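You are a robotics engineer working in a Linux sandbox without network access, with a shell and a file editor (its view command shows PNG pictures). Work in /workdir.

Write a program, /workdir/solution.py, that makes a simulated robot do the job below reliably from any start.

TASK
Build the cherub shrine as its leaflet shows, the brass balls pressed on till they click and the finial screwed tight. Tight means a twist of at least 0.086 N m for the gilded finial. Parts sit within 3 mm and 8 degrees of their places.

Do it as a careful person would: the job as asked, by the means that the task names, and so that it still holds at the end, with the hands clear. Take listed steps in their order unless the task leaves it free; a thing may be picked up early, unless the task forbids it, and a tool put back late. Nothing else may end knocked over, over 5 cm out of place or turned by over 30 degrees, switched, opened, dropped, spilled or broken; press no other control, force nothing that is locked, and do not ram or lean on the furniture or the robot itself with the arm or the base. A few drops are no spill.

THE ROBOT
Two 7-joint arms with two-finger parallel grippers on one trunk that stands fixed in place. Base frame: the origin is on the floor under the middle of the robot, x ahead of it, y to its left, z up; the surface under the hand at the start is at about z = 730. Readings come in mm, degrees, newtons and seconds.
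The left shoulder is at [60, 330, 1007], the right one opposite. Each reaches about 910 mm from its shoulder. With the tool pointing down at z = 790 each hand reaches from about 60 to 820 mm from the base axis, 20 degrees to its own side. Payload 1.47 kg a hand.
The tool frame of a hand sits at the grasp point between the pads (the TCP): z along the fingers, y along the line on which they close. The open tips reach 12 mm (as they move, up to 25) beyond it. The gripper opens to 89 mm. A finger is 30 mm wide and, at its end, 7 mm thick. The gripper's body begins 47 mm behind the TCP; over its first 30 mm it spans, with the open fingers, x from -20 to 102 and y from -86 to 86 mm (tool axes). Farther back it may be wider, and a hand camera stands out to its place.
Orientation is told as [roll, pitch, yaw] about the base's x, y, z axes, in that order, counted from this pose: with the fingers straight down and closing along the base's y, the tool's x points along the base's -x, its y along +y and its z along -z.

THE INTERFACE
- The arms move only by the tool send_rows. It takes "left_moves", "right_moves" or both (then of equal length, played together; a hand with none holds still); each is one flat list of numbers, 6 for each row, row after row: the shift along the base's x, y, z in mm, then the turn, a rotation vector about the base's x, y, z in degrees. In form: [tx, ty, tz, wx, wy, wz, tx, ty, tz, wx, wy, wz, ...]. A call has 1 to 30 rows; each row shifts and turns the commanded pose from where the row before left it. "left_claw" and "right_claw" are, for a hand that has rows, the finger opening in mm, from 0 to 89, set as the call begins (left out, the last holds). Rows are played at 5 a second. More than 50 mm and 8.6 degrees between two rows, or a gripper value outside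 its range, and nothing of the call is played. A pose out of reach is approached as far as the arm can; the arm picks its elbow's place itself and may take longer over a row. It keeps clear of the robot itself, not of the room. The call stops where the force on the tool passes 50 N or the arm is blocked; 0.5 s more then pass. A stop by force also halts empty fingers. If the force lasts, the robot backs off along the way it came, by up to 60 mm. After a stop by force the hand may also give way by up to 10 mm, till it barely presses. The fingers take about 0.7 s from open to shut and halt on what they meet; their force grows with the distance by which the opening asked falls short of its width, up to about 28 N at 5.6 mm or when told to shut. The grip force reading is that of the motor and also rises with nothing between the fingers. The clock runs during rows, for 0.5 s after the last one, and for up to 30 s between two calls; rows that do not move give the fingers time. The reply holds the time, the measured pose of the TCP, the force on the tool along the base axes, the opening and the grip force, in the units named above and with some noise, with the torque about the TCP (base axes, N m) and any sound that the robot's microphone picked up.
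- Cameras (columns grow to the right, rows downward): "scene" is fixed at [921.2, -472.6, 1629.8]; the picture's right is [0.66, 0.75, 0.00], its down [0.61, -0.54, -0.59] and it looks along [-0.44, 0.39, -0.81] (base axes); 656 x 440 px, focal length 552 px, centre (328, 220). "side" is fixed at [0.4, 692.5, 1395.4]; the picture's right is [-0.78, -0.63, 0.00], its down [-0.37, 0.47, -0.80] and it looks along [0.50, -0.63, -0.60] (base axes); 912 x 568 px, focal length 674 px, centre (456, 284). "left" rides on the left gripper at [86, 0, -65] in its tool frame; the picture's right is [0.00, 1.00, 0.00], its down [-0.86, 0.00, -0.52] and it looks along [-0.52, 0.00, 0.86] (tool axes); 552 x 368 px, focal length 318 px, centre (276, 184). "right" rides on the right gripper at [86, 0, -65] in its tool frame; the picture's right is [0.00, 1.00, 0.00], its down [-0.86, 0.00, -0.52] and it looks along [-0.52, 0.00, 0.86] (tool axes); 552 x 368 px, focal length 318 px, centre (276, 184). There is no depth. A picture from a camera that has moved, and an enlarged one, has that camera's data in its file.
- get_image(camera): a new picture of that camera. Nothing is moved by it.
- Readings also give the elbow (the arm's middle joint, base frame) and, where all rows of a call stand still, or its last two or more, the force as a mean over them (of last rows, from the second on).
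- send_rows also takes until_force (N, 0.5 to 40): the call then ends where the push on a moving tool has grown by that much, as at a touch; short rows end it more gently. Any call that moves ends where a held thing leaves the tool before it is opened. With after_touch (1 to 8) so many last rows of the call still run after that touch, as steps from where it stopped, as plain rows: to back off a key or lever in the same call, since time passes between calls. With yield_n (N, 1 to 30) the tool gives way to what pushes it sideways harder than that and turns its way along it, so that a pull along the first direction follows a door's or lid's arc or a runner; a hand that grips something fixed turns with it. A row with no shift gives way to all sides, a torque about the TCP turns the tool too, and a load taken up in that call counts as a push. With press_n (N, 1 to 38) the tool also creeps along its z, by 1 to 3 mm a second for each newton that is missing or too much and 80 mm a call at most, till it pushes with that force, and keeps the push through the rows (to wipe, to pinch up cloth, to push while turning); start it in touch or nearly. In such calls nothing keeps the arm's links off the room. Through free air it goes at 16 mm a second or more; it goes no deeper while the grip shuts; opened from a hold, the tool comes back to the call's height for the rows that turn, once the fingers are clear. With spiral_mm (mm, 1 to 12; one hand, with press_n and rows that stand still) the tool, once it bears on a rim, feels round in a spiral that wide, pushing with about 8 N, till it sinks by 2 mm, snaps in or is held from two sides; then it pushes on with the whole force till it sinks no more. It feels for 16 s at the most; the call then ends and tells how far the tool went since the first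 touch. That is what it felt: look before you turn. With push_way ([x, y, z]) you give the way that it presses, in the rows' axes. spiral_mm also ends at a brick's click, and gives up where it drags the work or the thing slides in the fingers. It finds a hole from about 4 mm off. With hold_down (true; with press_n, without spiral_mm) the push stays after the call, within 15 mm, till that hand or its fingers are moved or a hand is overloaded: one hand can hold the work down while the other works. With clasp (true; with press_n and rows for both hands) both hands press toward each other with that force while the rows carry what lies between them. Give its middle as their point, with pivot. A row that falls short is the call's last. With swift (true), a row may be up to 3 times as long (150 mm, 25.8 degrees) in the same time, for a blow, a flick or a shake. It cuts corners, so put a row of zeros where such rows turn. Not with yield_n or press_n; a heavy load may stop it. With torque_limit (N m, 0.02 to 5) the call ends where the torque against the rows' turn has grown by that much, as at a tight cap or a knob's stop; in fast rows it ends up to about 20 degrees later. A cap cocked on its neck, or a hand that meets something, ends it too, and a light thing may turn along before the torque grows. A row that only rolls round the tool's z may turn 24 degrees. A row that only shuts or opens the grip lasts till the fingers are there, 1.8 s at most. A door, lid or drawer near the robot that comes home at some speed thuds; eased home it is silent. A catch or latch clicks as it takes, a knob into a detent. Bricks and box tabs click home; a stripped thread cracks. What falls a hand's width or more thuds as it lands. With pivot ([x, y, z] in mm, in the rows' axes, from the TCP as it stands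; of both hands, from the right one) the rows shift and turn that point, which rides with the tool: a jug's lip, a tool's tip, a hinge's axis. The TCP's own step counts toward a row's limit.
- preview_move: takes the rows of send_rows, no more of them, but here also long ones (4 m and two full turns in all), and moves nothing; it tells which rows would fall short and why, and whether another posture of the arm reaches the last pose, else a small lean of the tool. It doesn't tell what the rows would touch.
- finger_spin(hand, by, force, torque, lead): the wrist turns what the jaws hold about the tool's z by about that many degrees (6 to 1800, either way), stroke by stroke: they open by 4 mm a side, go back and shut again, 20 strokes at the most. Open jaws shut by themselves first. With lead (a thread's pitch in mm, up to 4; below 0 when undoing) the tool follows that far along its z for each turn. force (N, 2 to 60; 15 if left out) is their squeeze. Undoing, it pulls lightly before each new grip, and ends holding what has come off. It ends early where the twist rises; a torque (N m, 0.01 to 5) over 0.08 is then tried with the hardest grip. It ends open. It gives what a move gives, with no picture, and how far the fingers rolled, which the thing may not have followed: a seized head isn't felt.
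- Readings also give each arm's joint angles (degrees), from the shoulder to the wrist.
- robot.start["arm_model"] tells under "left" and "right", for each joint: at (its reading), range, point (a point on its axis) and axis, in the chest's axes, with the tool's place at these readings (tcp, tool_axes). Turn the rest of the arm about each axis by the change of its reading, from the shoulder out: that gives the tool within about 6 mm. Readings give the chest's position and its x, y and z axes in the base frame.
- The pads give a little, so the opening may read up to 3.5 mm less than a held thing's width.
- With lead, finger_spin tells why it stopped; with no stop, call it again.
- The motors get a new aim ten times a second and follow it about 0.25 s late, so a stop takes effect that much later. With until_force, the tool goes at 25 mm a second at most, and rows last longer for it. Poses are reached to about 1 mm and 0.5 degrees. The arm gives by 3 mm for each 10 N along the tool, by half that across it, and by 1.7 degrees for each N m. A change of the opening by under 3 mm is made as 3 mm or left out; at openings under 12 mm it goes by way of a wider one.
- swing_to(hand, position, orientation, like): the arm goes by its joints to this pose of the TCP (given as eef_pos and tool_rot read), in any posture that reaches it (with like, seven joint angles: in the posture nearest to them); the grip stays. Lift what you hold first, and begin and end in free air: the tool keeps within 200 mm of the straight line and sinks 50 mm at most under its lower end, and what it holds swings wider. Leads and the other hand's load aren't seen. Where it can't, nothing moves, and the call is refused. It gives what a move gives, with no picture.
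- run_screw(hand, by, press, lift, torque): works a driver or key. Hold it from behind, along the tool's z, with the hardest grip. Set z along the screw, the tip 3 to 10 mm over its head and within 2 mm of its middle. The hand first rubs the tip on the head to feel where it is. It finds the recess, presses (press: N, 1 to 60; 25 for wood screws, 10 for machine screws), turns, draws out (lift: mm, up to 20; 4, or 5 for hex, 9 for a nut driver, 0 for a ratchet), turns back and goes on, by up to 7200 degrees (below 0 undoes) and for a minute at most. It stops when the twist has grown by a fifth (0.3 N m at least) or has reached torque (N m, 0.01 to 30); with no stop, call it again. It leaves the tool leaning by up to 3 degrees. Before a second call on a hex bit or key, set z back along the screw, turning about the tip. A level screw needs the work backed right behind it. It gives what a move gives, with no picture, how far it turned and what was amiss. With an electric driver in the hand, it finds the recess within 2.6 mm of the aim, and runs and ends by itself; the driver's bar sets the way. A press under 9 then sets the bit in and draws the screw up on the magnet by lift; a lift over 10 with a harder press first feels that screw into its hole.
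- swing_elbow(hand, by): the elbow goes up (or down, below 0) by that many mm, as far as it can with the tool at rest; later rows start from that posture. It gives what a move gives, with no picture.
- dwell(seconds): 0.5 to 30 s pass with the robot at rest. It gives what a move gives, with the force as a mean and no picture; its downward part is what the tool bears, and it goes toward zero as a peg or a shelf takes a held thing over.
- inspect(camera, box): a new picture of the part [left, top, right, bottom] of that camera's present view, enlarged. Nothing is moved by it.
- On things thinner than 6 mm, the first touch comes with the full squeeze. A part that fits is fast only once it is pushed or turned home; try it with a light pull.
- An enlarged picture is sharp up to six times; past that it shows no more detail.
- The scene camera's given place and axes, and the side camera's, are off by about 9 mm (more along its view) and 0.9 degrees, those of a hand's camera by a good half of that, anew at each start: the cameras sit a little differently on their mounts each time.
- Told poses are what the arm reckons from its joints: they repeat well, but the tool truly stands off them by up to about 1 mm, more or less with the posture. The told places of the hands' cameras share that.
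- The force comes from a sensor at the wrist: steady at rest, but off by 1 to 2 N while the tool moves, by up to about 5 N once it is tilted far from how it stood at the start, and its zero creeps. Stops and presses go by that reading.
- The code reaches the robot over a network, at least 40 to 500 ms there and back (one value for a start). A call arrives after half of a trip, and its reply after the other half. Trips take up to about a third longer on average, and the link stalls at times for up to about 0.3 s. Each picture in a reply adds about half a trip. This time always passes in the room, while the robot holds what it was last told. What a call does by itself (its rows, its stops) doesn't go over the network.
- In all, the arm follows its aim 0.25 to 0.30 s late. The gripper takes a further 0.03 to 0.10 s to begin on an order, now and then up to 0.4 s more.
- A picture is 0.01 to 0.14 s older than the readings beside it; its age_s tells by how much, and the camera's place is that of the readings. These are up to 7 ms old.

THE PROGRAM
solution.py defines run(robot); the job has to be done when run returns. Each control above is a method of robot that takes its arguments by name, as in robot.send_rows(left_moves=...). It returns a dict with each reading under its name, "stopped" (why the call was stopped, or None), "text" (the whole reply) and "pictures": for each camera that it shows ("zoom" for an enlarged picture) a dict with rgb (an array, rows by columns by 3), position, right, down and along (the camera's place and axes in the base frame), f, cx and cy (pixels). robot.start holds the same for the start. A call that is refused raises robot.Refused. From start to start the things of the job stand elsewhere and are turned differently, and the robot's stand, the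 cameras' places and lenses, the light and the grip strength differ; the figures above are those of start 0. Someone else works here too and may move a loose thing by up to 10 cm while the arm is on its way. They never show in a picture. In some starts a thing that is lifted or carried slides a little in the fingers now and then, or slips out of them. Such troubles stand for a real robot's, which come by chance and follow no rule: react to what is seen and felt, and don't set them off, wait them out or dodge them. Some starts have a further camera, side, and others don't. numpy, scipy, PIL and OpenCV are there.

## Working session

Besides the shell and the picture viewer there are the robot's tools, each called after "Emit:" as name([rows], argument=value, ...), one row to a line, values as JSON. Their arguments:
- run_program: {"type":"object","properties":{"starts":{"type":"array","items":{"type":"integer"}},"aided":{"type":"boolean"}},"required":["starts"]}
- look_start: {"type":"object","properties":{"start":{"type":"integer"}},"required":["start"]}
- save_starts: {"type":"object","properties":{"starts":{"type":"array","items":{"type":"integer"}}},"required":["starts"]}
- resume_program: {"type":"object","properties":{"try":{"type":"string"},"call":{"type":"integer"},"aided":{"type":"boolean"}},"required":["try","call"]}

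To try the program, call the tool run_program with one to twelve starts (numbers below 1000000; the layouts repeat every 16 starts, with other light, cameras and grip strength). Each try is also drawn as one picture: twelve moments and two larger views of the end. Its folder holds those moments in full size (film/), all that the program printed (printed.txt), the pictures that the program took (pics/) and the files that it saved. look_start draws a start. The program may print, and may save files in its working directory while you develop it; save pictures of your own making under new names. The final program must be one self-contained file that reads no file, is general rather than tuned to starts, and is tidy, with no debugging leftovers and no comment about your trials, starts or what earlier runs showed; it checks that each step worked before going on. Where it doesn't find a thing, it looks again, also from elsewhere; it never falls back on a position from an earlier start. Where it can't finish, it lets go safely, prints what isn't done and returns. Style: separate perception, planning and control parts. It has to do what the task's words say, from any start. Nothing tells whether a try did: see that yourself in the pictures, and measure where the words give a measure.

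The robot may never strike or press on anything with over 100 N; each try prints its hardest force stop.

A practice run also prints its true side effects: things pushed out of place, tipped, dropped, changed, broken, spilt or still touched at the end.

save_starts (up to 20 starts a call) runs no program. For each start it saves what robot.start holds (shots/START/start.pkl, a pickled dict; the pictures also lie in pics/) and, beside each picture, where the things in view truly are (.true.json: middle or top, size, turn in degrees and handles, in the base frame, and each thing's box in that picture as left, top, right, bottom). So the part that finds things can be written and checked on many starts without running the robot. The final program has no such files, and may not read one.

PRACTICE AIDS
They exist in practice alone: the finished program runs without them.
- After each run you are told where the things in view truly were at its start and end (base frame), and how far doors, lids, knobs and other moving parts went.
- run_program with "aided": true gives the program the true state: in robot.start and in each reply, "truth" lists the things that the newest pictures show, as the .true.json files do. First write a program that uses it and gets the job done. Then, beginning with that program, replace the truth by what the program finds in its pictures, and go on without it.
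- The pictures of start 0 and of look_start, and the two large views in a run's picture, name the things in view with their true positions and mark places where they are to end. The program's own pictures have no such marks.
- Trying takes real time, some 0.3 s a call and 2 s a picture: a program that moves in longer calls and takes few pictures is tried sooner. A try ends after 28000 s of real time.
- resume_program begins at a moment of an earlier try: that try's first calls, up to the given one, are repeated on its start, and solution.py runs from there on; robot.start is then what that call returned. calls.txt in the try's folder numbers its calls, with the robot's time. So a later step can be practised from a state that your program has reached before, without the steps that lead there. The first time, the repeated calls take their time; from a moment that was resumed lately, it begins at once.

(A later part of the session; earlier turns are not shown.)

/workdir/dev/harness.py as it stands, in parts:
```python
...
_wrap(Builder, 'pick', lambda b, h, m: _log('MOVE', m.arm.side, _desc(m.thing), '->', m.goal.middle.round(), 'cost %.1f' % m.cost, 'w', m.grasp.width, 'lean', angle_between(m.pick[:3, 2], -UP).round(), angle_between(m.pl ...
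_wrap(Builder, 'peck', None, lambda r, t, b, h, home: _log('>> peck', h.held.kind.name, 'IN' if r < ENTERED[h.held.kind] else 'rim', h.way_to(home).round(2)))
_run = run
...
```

```bash
cd /workdir; sed -i "s/lambda r, t, b, h, home: _log('>> peck'/lambda r, t, b, h, home, *a, **k: _log('>> peck'/" dev/harness.py; dev/mk.sh; cat src/00_head.py src/10_geometry.py src/20_kit.py
```

```text
"""Builds the cherub shrine in the order of its leaflet."""

import copy
import itertools
from collections import Counter
from contextlib import suppress
from dataclasses import dataclass, replace
from functools import cached_property, lru_cache

import cv2
import numpy as np
from scipy import ndimage
from scipy.sparse import csgraph
from scipy.spatial.transform import Rotation

# ---------------------------------------------------------------------------
# Geometry. Poses are 4 x 4 matrices; lengths are in mm and angles in degrees.
# ---------------------------------------------------------------------------

UP = np.array([0.0, 0.0, 1.0])
inverse = np.linalg.inv


def length(vectors):
    return np.linalg.norm(vectors, axis=-1)


def unit(vectors):
    vectors = np.asarray(vectors, float)
    return vectors / (length(vectors)[..., None] + 1e-12)


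def shift(x=0.0, y=0.0, z=0.0):
    pose = np.eye(4)
    pose[:3, 3] = x, y, z
    return pose


def turn(x=0.0, y=0.0, z=0.0):
    """The turn by a rotation vector."""
    pose = np.eye(4)
    pose[:3, :3] = cv2.Rodrigues(np.radians([x, y, z]))[0]
    return pose


def turn_between(start, end):
    """The rotation vector, in base axes, from one pose to another."""
    return Rotation.from_matrix(end[:3, :3] @ start[:3, :3].T).as_rotvec(degrees=True)


def turned(pose, vector, about=None):
    """The pose turned about a point (its own origin if none is given)."""
    about = pose[:3, 3] if about is None else about
    return shift(*about) @ turn(*vector) @ shift(*-about) @ pose


def angle_between(first, second):
    return np.degrees(np.arccos(np.clip((unit(first) * unit(second)).sum(-1), -1, 1)))


def yaw_of(pose):
    return np.degrees(np.arctan2(pose[1, 0], pose[0, 0]))


def transform(pose, points):
    return np.asarray(points, float) @ pose[:3, :3].T + pose[:3, 3]


def interpolate(image, places):
    """Bilinear samples of an image at an array of (column, row) places."""
    count = places.size // 2
    grid = np.zeros((count // 256 + 1, 256, 2), np.float32)
    grid.reshape(-1, 2)[:count] = places.reshape(-1, 2)
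    values = cv2.remap(image, grid, None, cv2.INTER_LINEAR, borderMode=cv2.BORDER_REPLICATE)
    return values.reshape(-1, *image.shape[2:])[:count].reshape(places.shape[:-1] + image.shape[2:])


def rectangle(width, depth, x=0.0, y=0.0):
    return np.array([(-1, -1), (1, -1), (1, 1), (-1, 1)]) * (width / 2, depth / 2) + (x, y)


def oval(width, depth, x=0.0, y=0.0, corners=24):
    angles = np.linspace(0, 2 * np.pi, corners, endpoint=False)
    return np.c_[x + width / 2 * np.cos(angles), y + depth / 2 * np.sin(angles)]


def arch(width, foot, top):
    angles = np.linspace(0, np.pi, 25)
    bow = np.c_[np.cos(angles), np.sin(angles) - 1] * width / 2 + (0, top)
    return np.r_[[(-width / 2, foot), (width / 2, foot)], bow]


class Section:
    """A plane figure: an outline and holes, all given anticlockwise."""

    def __init__(self, outline, holes=()):
        loops = [np.array(outline, float)] + [np.array(hole, float)[::-1] for hole in holes]
        self.starts = np.concatenate(loops)
        self.ends = np.concatenate([np.roll(loop, -1, 0) for loop in loops])
        before = np.concatenate([np.roll(loop, 1, 0) for loop in loops])
        self.normals = unit(self.ends - self.starts)[:, ::-1] * (1, -1)
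        self.normals_before = unit(self.starts - before)[:, ::-1] * (1, -1)
        self.low, self.high = self.starts.min(0) - 12, self.starts.max(0) + 12
        self.cell = (self.high - self.low).max() / 160

    @cached_property
    def _table(self):
        """On a grid: the signed distance and the way from the nearest point of the rim."""
        axes = [np.arange(a, b + self.cell, self.cell) for a, b in zip(self.low, self.high)]
        grid = axes[0] + 1j * axes[1][:, None]
        nearest, winding = np.full(grid.shape, 1e9 + 0j), 0.0
        for start, end in zip(self.starts @ (1, 1j), self.ends @ (1, 1j)):
            away = grid - start - np.clip(((grid - start) / (end - start)).real, 0, 1) * (end - start)
            nearest = np.where(abs(away) < abs(nearest), away, nearest)
            winding = winding + np.angle((end - grid) * np.conj(start - grid))
        signed = np.where(winding > np.pi, -1, 1) * abs(nearest)
        return np.dstack([signed, nearest.real, nearest.imag]).astype(np.float32)

    def distance(self, places):
        inside = np.minimum(np.maximum(places, self.low), self.high)
        values = interpolate(self._table, (inside - self.low) / self.cell)
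        away = places - inside + values[:, 1:]
        return np.where(values[:, 0] < 11, values[:, 0],
                        np.maximum(values[:, 0], np.hypot(away[:, 0], away[:, 1])))


class Prism:
    """A section drawn out along z.

    Like every solid it has `edges`, each with two ends and the normals of its two faces.
    """

    def __init__(self, outline, bottom, top, holes=(), pose=np.eye(4), drawn=True):
        self.section, self.bottom, self.top = Section(outline, holes), bottom, top
        self.pose, self.into, self.drawn = pose, inverse(pose), drawn
        section = self.section

        def at(places, z):
            return np.c_[places, np.full(len(places), z)]

        walls = at(section.normals, 0)
        rims = [np.stack([at(section.starts, z), at(section.ends, z), walls, 0 * walls + UP * way], 1)
                for z, way in ((bottom, -1), (top, 1))]
        posts = np.stack([at(section.starts, bottom), at(section.starts, top), walls,
                          at(section.normals_before, 0)], 1)
        self.edges = np.concatenate(rims + [posts])

    def distance(self, points):
        points = transform(self.into, points)
        across = self.section.distance(points[:, :2])
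        along = np.maximum(self.bottom - points[:, 2], points[:, 2] - self.top)
        return np.where((across > 0) & (along > 0), np.hypot(across, along), np.maximum(across, along))


class Lathe:
    """A profile of (radius, height) corners turned about z."""

    def __init__(self, profile, pose=np.eye(4), drawn=True, sides=36):
        self.section = section = Section(profile)
        self.pose, self.into, self.drawn = pose, inverse(pose), drawn

        def at(places, step):
            angles = (np.arange(sides)[:, None] + step) * 2 * np.pi / sides
            return np.stack([places[:, 0] * np.cos(angles), places[:, 0] * np.sin(angles),
                             places[:, 1] + 0 * angles], -1).reshape(-1, 3)

        rings = np.stack([at(section.starts, 0), at(section.starts, 1),
                          at(section.normals, 0.5), at(section.normals_before, 0.5)], 1)
        ribs = np.stack([at(section.starts, 0), at(section.ends, 0),
                         at(section.normals, -0.5), at(section.normals, 0.5)], 1)
        edges = np.concatenate([rings, ribs])
        self.edges = edges[length(edges[:, :2, :2]).max(1) > 1e-6]

    def distance(self, points):
        points = transform(self.into, points)
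        points[:, 1] = np.hypot(points[:, 0], points[:, 1])
        return self.section.distance(points[:, 1:])


class Taper:
    """The convex solid between two like outlines in (x, z), one at y = front and one at y = back."""

    def __init__(self, front_outline, back_outline, front, back):
        self.pose, self.into, self.drawn = np.eye(4), np.eye(4), True
        near, far = np.insert(front_outline, 1, front, axis=1), np.insert(back_outline, 1, back, axis=1)
        walls = unit(np.cross(far - near, np.roll(near, -1, 0) - near))
        backward = 0 * walls + (0, 1, 0)
        self.edges = np.concatenate([np.stack([near, np.roll(near, -1, 0), walls, -backward], 1),
                                     np.stack([far, np.roll(far, -1, 0), walls, backward], 1),
                                     np.stack([near, far, walls, np.roll(walls, 1, 0)], 1)])
        self._normals = np.r_[walls, [(0, -1, 0), (0, 1, 0)]]
        self._offsets = np.r_[(walls * near).sum(1), -front, back]

    def distance(self, points):
        return (transform(self.into, points) @ self._normals.T - self._offsets).max(1)


def plate(outline, front, back, holes=(), drawn=True):
    """An upright prism: its outline is in (x, z) and it reaches from y = front to back."""
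    return Prism(outline, -back, -front, holes, turn(x=90), drawn)


class Shape:
    """A rigid body made of solids."""

    def __init__(self, *solids):
        self.solids = solids
        placed = [solid.edges @ solid.pose[:3, :3].T + np.outer((1, 1, 0, 0), solid.pose[:3, 3])
                  for solid in solids]
        self.corners = np.concatenate(placed)[:, 0]
        self.edges = np.concatenate([edges for edges, solid in zip(placed, solids) if solid.drawn])
        self.sharp = angle_between(self.edges[:, 2], self.edges[:, 3]) > 50
        self.low, self.high = self.corners.min(0), self.corners.max(0)
        self.middle = (self.low + self.high) / 2
        self.radius = length(self.corners - self.middle).max()
        self.hulls = [edges[:, 0] for edges in placed]

    def distance(self, points):
        return np.min([solid.distance(points) for solid in self.solids], axis=0)

    def contour(self, eye, count):
        """Evenly spread points on the edges that face an eye.

        Gives the points, the edges' directions, their outward normals and the points'
        spacing. What hides the points is not considered.
        """
        starts, ends, first, second = self.edges.transpose(1, 0, 2)
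        sight = unit(eye - (starts + ends) / 2)
        facing = np.array([(first * sight).sum(1) > 0, (second * sight).sum(1) > 0])
        rim = facing[0] != facing[1]
        sizes = length(np.cross(ends - starts, sight)) * (rim | self.sharp & facing[0])
        run = np.cumsum(sizes)
        marks = (np.arange(count) + np.random.default_rng(0).random(count)) * run[-1] / count
        index = np.searchsorted(run, marks)
        along = (ends - starts)[index]
        points = ends[index] - along * ((run[index] - marks) / sizes[index])[:, None]
        return points, unit(along), unit(first[index] + second[index]), run[-1] / count

    def hides(self, points, eye):
        """Which points this shape hides from an eye."""
        ways = unit(eye - points) + 1e-9
        spans = np.array([(self.low - points) / ways, (self.high - points) / ways])
        gone = np.maximum(spans.min(0).max(1), 0)
        limit = np.minimum(spans.max(0).min(1), length(eye - points))
        hidden = np.zeros(len(points), bool)
        live = np.flatnonzero(gone < limit)
        while len(live):
            room = self.distance(points[live] + ways[live] * gone[live, None])
            hidden[live] = room < 0
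            gone[live] += room + np.minimum(0.5 + 0.2 * gone[live], 2.5)
            live = live[(room >= 0) & (gone[live] < limit[live])]
        return hidden


@dataclass(eq=False)
class Body:
    """A shape at a pose."""

    shape: Shape
    pose: np.ndarray

    @property
    def middle(self):
        return transform(self.pose, self.shape.middle)

    @property
    def corners(self):
        return transform(self.pose, self.shape.corners)

    @property
    def bounds(self):
        half = abs(self.pose[:3, :3]) @ (self.shape.high - self.shape.low) / 2
        return self.middle - half, self.middle + half

    def distance(self, points, within=np.inf):
        """Signed distances; beyond `within` they are only lower bounds."""
        points = transform(inverse(self.pose), points)
        room = length(np.maximum(np.maximum(self.shape.low - points, points - self.shape.high), 0))
        near = room < within
        if near.any():
            room[near] = self.shape.distance(points[near])
        return room

    def hides(self, points, eye):
        if not (length(np.cross(unit(points - eye), self.middle - eye)) < self.shape.radius).any():
            return np.zeros(len(points), bool)
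        into = inverse(self.pose)
        return self.shape.hides(transform(into, points), transform(into, eye))


def joined(bodies):
    """One shape made of several bodies."""
    solids = []
    for body in bodies:
        for solid in map(copy.copy, body.shape.solids):
            solid.pose = body.pose @ solid.pose
            solid.into = inverse(solid.pose)
            solids.append(solid)
    return Shape(*solids)
# ---------------------------------------------------------------------------
# What is known beforehand: the robot, the bench, the kit and its leaflet
# ---------------------------------------------------------------------------

DOWN = np.diag([-1.0, 1.0, -1.0, 1.0])
CAMERA = shift(86, 0, -65) @ turn(y=-31.1) @ turn(z=90)
WIDEST = 89.0
SIDES = (-1, 1)


def box(width, depth, bottom, top, x=0.0, y=0.0, **options):
    return Prism(rectangle(width, depth, x, y), bottom, top, **options)


def rod(radius, bottom, top, x=0.0, y=0.0):
    profile = [(0, bottom), (radius, bottom), (radius, top - 1.2), (radius - 1, top), (0, top)]
    return Lathe(profile, shift(x, y), sides=24)


def tip_reach(gap):
    """How far the fingertips reach beyond the TCP."""
    return np.sqrt(55 ** 2 - ((gap - 18) / 2) ** 2) - 30


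def pad_middle(gap):
    return (tip_reach(gap) - 5) * UP


def _finger():
    def layer(half_width, root, tip, corner, inner, outer):
        angles = np.linspace(0, np.pi / 2, 4)
        bend = corner * np.c_[np.cos(angles) - 1, np.sin(angles) - 1] + (half_width, tip)
        return plate(np.r_[[(-half_width, root), (half_width, root)], bend, bend[::-1] * (-1, 1)], inner, outer)

    exact = Shape(layer(14.7, -38.7, -1.33, 2.7, 0.2, 2), layer(16.05, -40.1, 0, 4, 2, 7.15),
                  layer(7.7, -48, -7.6, 6, 7.15, 14.27), box(24, 14, -60, -40.5, y=10, drawn=False))
    return exact, Shape(box(33, 8, -41, 0.3, y=3.4), box(17, 8, -41, -7, y=10.5), box(32, 18, -60, -38, y=9))


FINGER, FINGER_HULL = _finger()


def fingers(gap, tool=np.eye(4), shape=FINGER_HULL):
    return [Body(shape, tool @ turn(z=angle) @ shift(0, gap / 2, tip_reach(gap))) for angle in (0, 180)]


def jaws(gap):
    """Both fingers in full detail, in the tool's frame."""
    return Body(joined(fingers(gap, shape=FINGER)), np.eye(4))


@lru_cache
def hand_balls(gap):
    """Balls (x, y, z, radius) that cover the hand, the bulky ones with room to spare."""
    finger = [(x, 3.4, z, 3.6) for x in (-12.4, -6.2, 0, 6.2, 12.4) for z in (-3.6, -10)]
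    finger += [(x, 3.4, z, 3.8) for x in (-12.4, 12.4) for z in (-17, -24, -31)]
    finger += [(0, 7.4, z, 7.4) for z in (-14, -23, -32)]
    finger += [(-8, 10, -44, 10), (8, 10, -44, 10), (0, 23, -57, 11), (0, 37, -68, 12), (0, 29, -84, 13)]
    finger = np.array(finger) + (0, gap / 2, tip_reach(max(gap - 10, 18)), 0)
    body = [(x, y, -62, 18) for x in (-11, 11) for y in (-36, -18, 0, 18, 36)]
    body += [(0, y, z, radius) for y in (-22, 22) for z, radius in ((-88, 36), (-116, 39), (-146, 42))]
    body += [(0, 0, -178, 56), (-43, 0, -92, 22), (-43, 0, -112, 22),
             (95, 0, -82, 24), (72, 0, -98, 13), (54, 0, -110, 13)]
    return np.r_[finger, finger * (1, -1, 1, 1), body]


TRUNK = Body(Shape(rod(85, 700, 1600, -30), box(290, 900, 600, 745, 10)), np.eye(4))


@dataclass
class Grip:
    """A place to hold a part. Unturned, the fingers point down and close along the part's y.

    `depths` are how far the fingertips may go past the centre, the best first.
    """

    centre: tuple
    width: float
    depths: tuple
    asides: tuple = ()
    turned: tuple = (0, 0, 0)
    cost: float = 0.0


@dataclass(eq=False)
class Kind:
    """A kind of part. Its origin is the middle of its underside and its front faces -y.

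    `rests` are the turns in which it can lie still, `engagement` is how far it slides
    onto or into its seat, and `play` is how closely it has to be brought over that.
    """

    name: str
    colour: str
    shape: Shape
    grips: tuple = ()
    engagement: float = 0.0
    rests: tuple = ((0, 0, 0),)
    round: bool = False
    reversible: bool = False
    play: float = 0.5


STANDING, LYING, ON_ITS_BACK, ON_ITS_TIP, UPENDED = ((angle, 0, 0) for angle in (0, 90, -90, 119, 180))

# The bench is told from the middle of its board's top, with x away from the robot.
TABLE_HEIGHT, BOARD_THICKNESS, STAND_DEPTH = 730.0, 12.0, 14.0
BOARD = Kind("board", "board", Shape(box(330, 740, -BOARD_THICKNESS, 0)))
STANDS = Shape(box(24, 110, 0, 8, 130, -300), box(21.6, 49.6, 0, 9, 50, -290),
               *[box(19.6, 31.4, 0, STAND_DEPTH, x, -145) for x in (50, 120)],
               *[box(28, 28, 0, 12.5, -30, y) for y in (-262, -318)])
TABLE = Shape(box(820, 1190, -300, -BOARD_THICKNESS, 197, -100))
WALL = Shape(box(2400, 600, -300, 1200, 200, -995))
HEADROOM = Shape(box(1200, 1800, -300, 150, 300, -100))
LEAFLET = Kind("leaflet", "print", Shape(
    Prism(rectangle(424, 3, 0, 1.5), 1.7, 304, pose=turn(x=-30)),
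    Prism([(3, 0), (152, 0), (152, 258)], -210, 210, pose=turn(z=90) @ turn(x=90), drawn=False)))

RODS = [(70 * side, y) for y in (50, -10) for side in SIDES]
PINS = [(66 * side, -48) for side in SIDES]

PLINTH = Kind("plinth", "dark", Shape(
    box(190, 140, 0, 0.01), box(190, 140, 0, 10.6, drawn=False),
    box(188.1, 138.1, 11.6, 11.7, holes=[rectangle(184.25, 134.25)]),
    box(181.5, 131.5, 10, 19.6, drawn=False), box(181.5, 131.5, 19.6, 19.7, holes=[rectangle(37.8, 9.5, 0, -51.7)]),
    *[rod(2.3, 20, 70, *place) for place in RODS], *[rod(2.3, 20, 26.8, *place) for place in PINS]))

_HALF_LEG = [(2.8, 0), (10.05, 0), (10.45, 1), (10.45, 4), (8.45, 6), (9.85, 10.5)]
LEG = Kind("leg", "brass", Shape(Lathe(_HALF_LEG + [(10.45, 15)] + [(r, 30 - z) for r, z in _HALF_LEG[::-1]])),
           [Grip((0, 0, 18), 21, (13, 6), (6, 10.5))], 50, (STANDING, LYING), round=True, reversible=True, play=0.7)

_LUG = [(-14, 12), (14, 12), (14, 22), (7, 27.5), (0, 29.5), (-7, 27.5), (-14, 22)]
DECK = Kind("deck", "dark", Shape(
    box(164, 84, 0, 12, holes=[rectangle(98.5, 52, 0, 8), rectangle(95.4, 11.5, 0, -26)]
        + [oval(6.15, 6.15, x, y - 20) for x, y in RODS]),
    box(110, 76, 0, 4, drawn=False),
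    *[Prism(_LUG, 72, 80, pose=turn(z=90 * side) @ turn(x=90)) for side in SIDES]),
    [Grip((0, 0, 7), 84, (5.5,), (20, 40))]
    + [Grip((76 * side, 0, 21), 8, (7,), turned=(0, 0, 90), cost=12) for side in SIDES], 20, play=0.9)

CASE = Kind("timer case", "gilded", Shape(
    Taper(arch(93.8, 0, 123.7), arch(81.3, 0, 117.7), -25, 25),
    *[box(27.2, 13.8, 82, 98, 56.4 * side, 4, holes=[rectangle(15.2, 7.2, 59 * side, 4)]) for side in SIDES],
    Lathe([(0, 119), (9.8, 119), (9.8, 125), (0, 125)]), rod(2.8, 125, 148)),
    [Grip((0, 0, 108), 50, (14,)), Grip((0, 0, 138), 6, (10, 5), turned=(0, 0, 90), cost=6),
     Grip((0, 0, 142), 6, (6,), (10.5,), turned=(0, 0, 90), cost=25)]
    + [Grip((66 * side, 4, 90), 16, (7,), turned=(90 * face, 0, 0), cost=10) for side in SIDES for face in SIDES],
    8, (STANDING, LYING, ON_ITS_BACK))

BALL = Kind("ball", "brass", Shape(Lathe(
    [(0, 10), (2.5, 10), (2.5, 1.2), (3.5, 0), (8, 0), (8, 0.8), (9.1, 5), (9.55, 8.7), (9.3, 12.8),
     (7.1, 16.8), (3.7, 18.8), (0, 19.8)])),
    [Grip((0, 0, 9), 19, (7.5, 5.5), (6, 10.5))], 8, (STANDING, LYING, UPENDED), round=True, play=0.7)

PANEL = Kind("cherub panel", "dark", Shape(
    plate(arch(93.4, 8, 131.5), 0.2, 3.2), box(94, 10, 0, 8), plate(oval(84, 72, 0, 48), -11, 0.2, drawn=False)),
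    [Grip((0, 1.7, 127), 3, (4,), (5,))], 8, (ON_ITS_BACK, LYING))

_WING = [(-6.9, 13.7), (6.9, 13.7), (16.3, 17.4), (21.8, 15.8), (24.8, 21.5), (32.5, 22.3), (33.6, 29.7),
         (42.8, 33.2), (42.7, 40), (52, 47.5), (48.7, 53), (57.8, 67.2), (38, 65), (18.5, 59.5),
         (4.2, 49.2), (-4.9, 32.3)]
_TAB = [(-6.35, 0), (6.35, 0), (7, 0.65), (7, 13.7), (-7, 13.7), (-7, 0.65)]
WING = Kind("wing", "white", Shape(plate(_WING, -2.8, 2.8), plate(_TAB, -3, 3)),
            [Grip((12, 0, 37), 5.6, (12, 6)), Grip((21, 0, 38), 38.5, (2,), (13.5,), turned=(42, 42, 83), cost=60)],
            14, (LYING, ON_ITS_BACK), play=0.4)

TOOTH = 22.5
_TEETH = [transform(turn(z=TOOTH * tooth), (*corner, 0))[:2]
          for tooth in range(16) for corner in ((16.1, -2.1), (19, -1), (19, 1), (16.1, 2.1))]
COG = Kind("cog", "red", Shape(
    Prism(_TEETH, 0, 2.9, [oval(22, 22)]), Lathe([(3.27, 0), (8, 0), (8, 11), (7, 12), (3.27, 12)])),
    [Grip((0, 0, 9), 16, (5, 3.5), (6, 10.5)), Grip((0, 0, 2), 37, (1.5,), cost=8)], 23, round=True)

FINIAL = Kind("finial", "brass", Shape(Lathe(
    [(0, 12), (3.2, 12), (3.2, 0), (12.2, 0), (12.8, 1.5), (12.8, 12.7), (4, 19.7), (5.5, 24), (1, 33.7), (0, 33.7)])),
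    [Grip((0, 0, 8.5), 25.6, (7, 5), (6, 10.5))], 11, (STANDING, LYING, ON_ITS_TIP), round=True)

CUP = Kind("cup", "brass", Shape(Lathe(
    [(0, 8), (2.7, 8), (2.7, 0), (11, 0), (11, 2), (7.5, 4), (7.5, 9), (11, 11), (11, 23), (8.3, 23), (7.4, 22),
     (7.4, 11.2), (0, 11.2)])),
    [Grip((0, 0, 17), 22, (9, 5), (6, 10.5)), Grip((0, 0, 11), 22, (6,), (10.5,), cost=6)],
    7, (STANDING, LYING, UPENDED), round=True)

CANDLE = Kind("candle", "white", Shape(Lathe(
    [(0, 0), (7, 0), (7, 44.6), (4.7, 47.5), (0.5, 49.5), (0.5, 53.4), (0, 53.4)])),
    [Grip((0, 0, 32), 14, (13, 4), (6, 10.5))], 12, (STANDING, LYING), round=True)

MEDALLION = Kind("medallion", "dark", Shape(
    plate(oval(55.7, 31.2, 0, 27.7, 40), -2.5, 2.5), box(35.8, 7.8, 0, 13.7),
    plate(oval(53, 29.6, 0, 27.7, 40), -2.7, 2.7, holes=[oval(49.3, 26.6, 0, 27.7, 40)])),
    [Grip((0, 0, 31), 5, (12, 6)), Grip((0, 0, 27.7), 56, (10, 5), (8,), turned=(0, 0, 90), cost=3),
     Grip((0, 0, 27.7), 56, (2.2,), (13.5,), turned=(0, 0, 90), cost=60)],
    9, (STANDING, ON_ITS_BACK))

LARGE = (PLINTH, DECK, CASE, PANEL)
SMALL = (LEG, BALL, CUP, FINIAL, CANDLE, COG, WING, MEDALLION)
FLAT = (PANEL, WING, MEDALLION)
FLOORS = {PLINTH: (20,), DECK: (4, 12)}
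IN_STANDS = [(PANEL, shift(130, -300) @ turn(z=-90)), (MEDALLION, shift(50, -290) @ turn(z=-90)),
             *[(WING, shift(x, -145, 0.4) @ turn(z=-90) @ turn(y=3)) for x in (50, 120)]]


@dataclass(eq=False)
class Step:
    """A part, its seat as told from the plinth, and the number of the step whose part guides it.

    Where the fingers can't follow it all the way, it is left to sink the last `drop` by itself.
    """

    kind: Kind
    seat: np.ndarray
    host: int = 0
    drop: float = 0.0


STEPS = [
    Step(PLINTH, np.eye(4)),
    *[Step(LEG, shift(*place, 20)) for place in RODS],
    Step(DECK, shift(0, 20, 50)),
    *[Step(BALL, shift(*place, 62)) for place in RODS],
    Step(CASE, shift(0, 27.7, 54), 5),
    Step(PANEL, shift(0, -6, 54), 5, drop=3),
    Step(WING, shift(59, 31.7, 138), 10),
    Step(WING, shift(-59, 31.7, 138) @ turn(z=180), 10),
    Step(COG, shift(0, 27.7, 179), 10),
    Step(FINIAL, shift(0, 27.7, 191), 10),
    *[Step(CUP, shift(*place, 20)) for place in PINS],
    *[Step(CANDLE, shift(*place, 31.2), host) for place, host in zip(PINS, (16, 17))],
    Step(MEDALLION, shift(0, -51.7, 11)),
]
```

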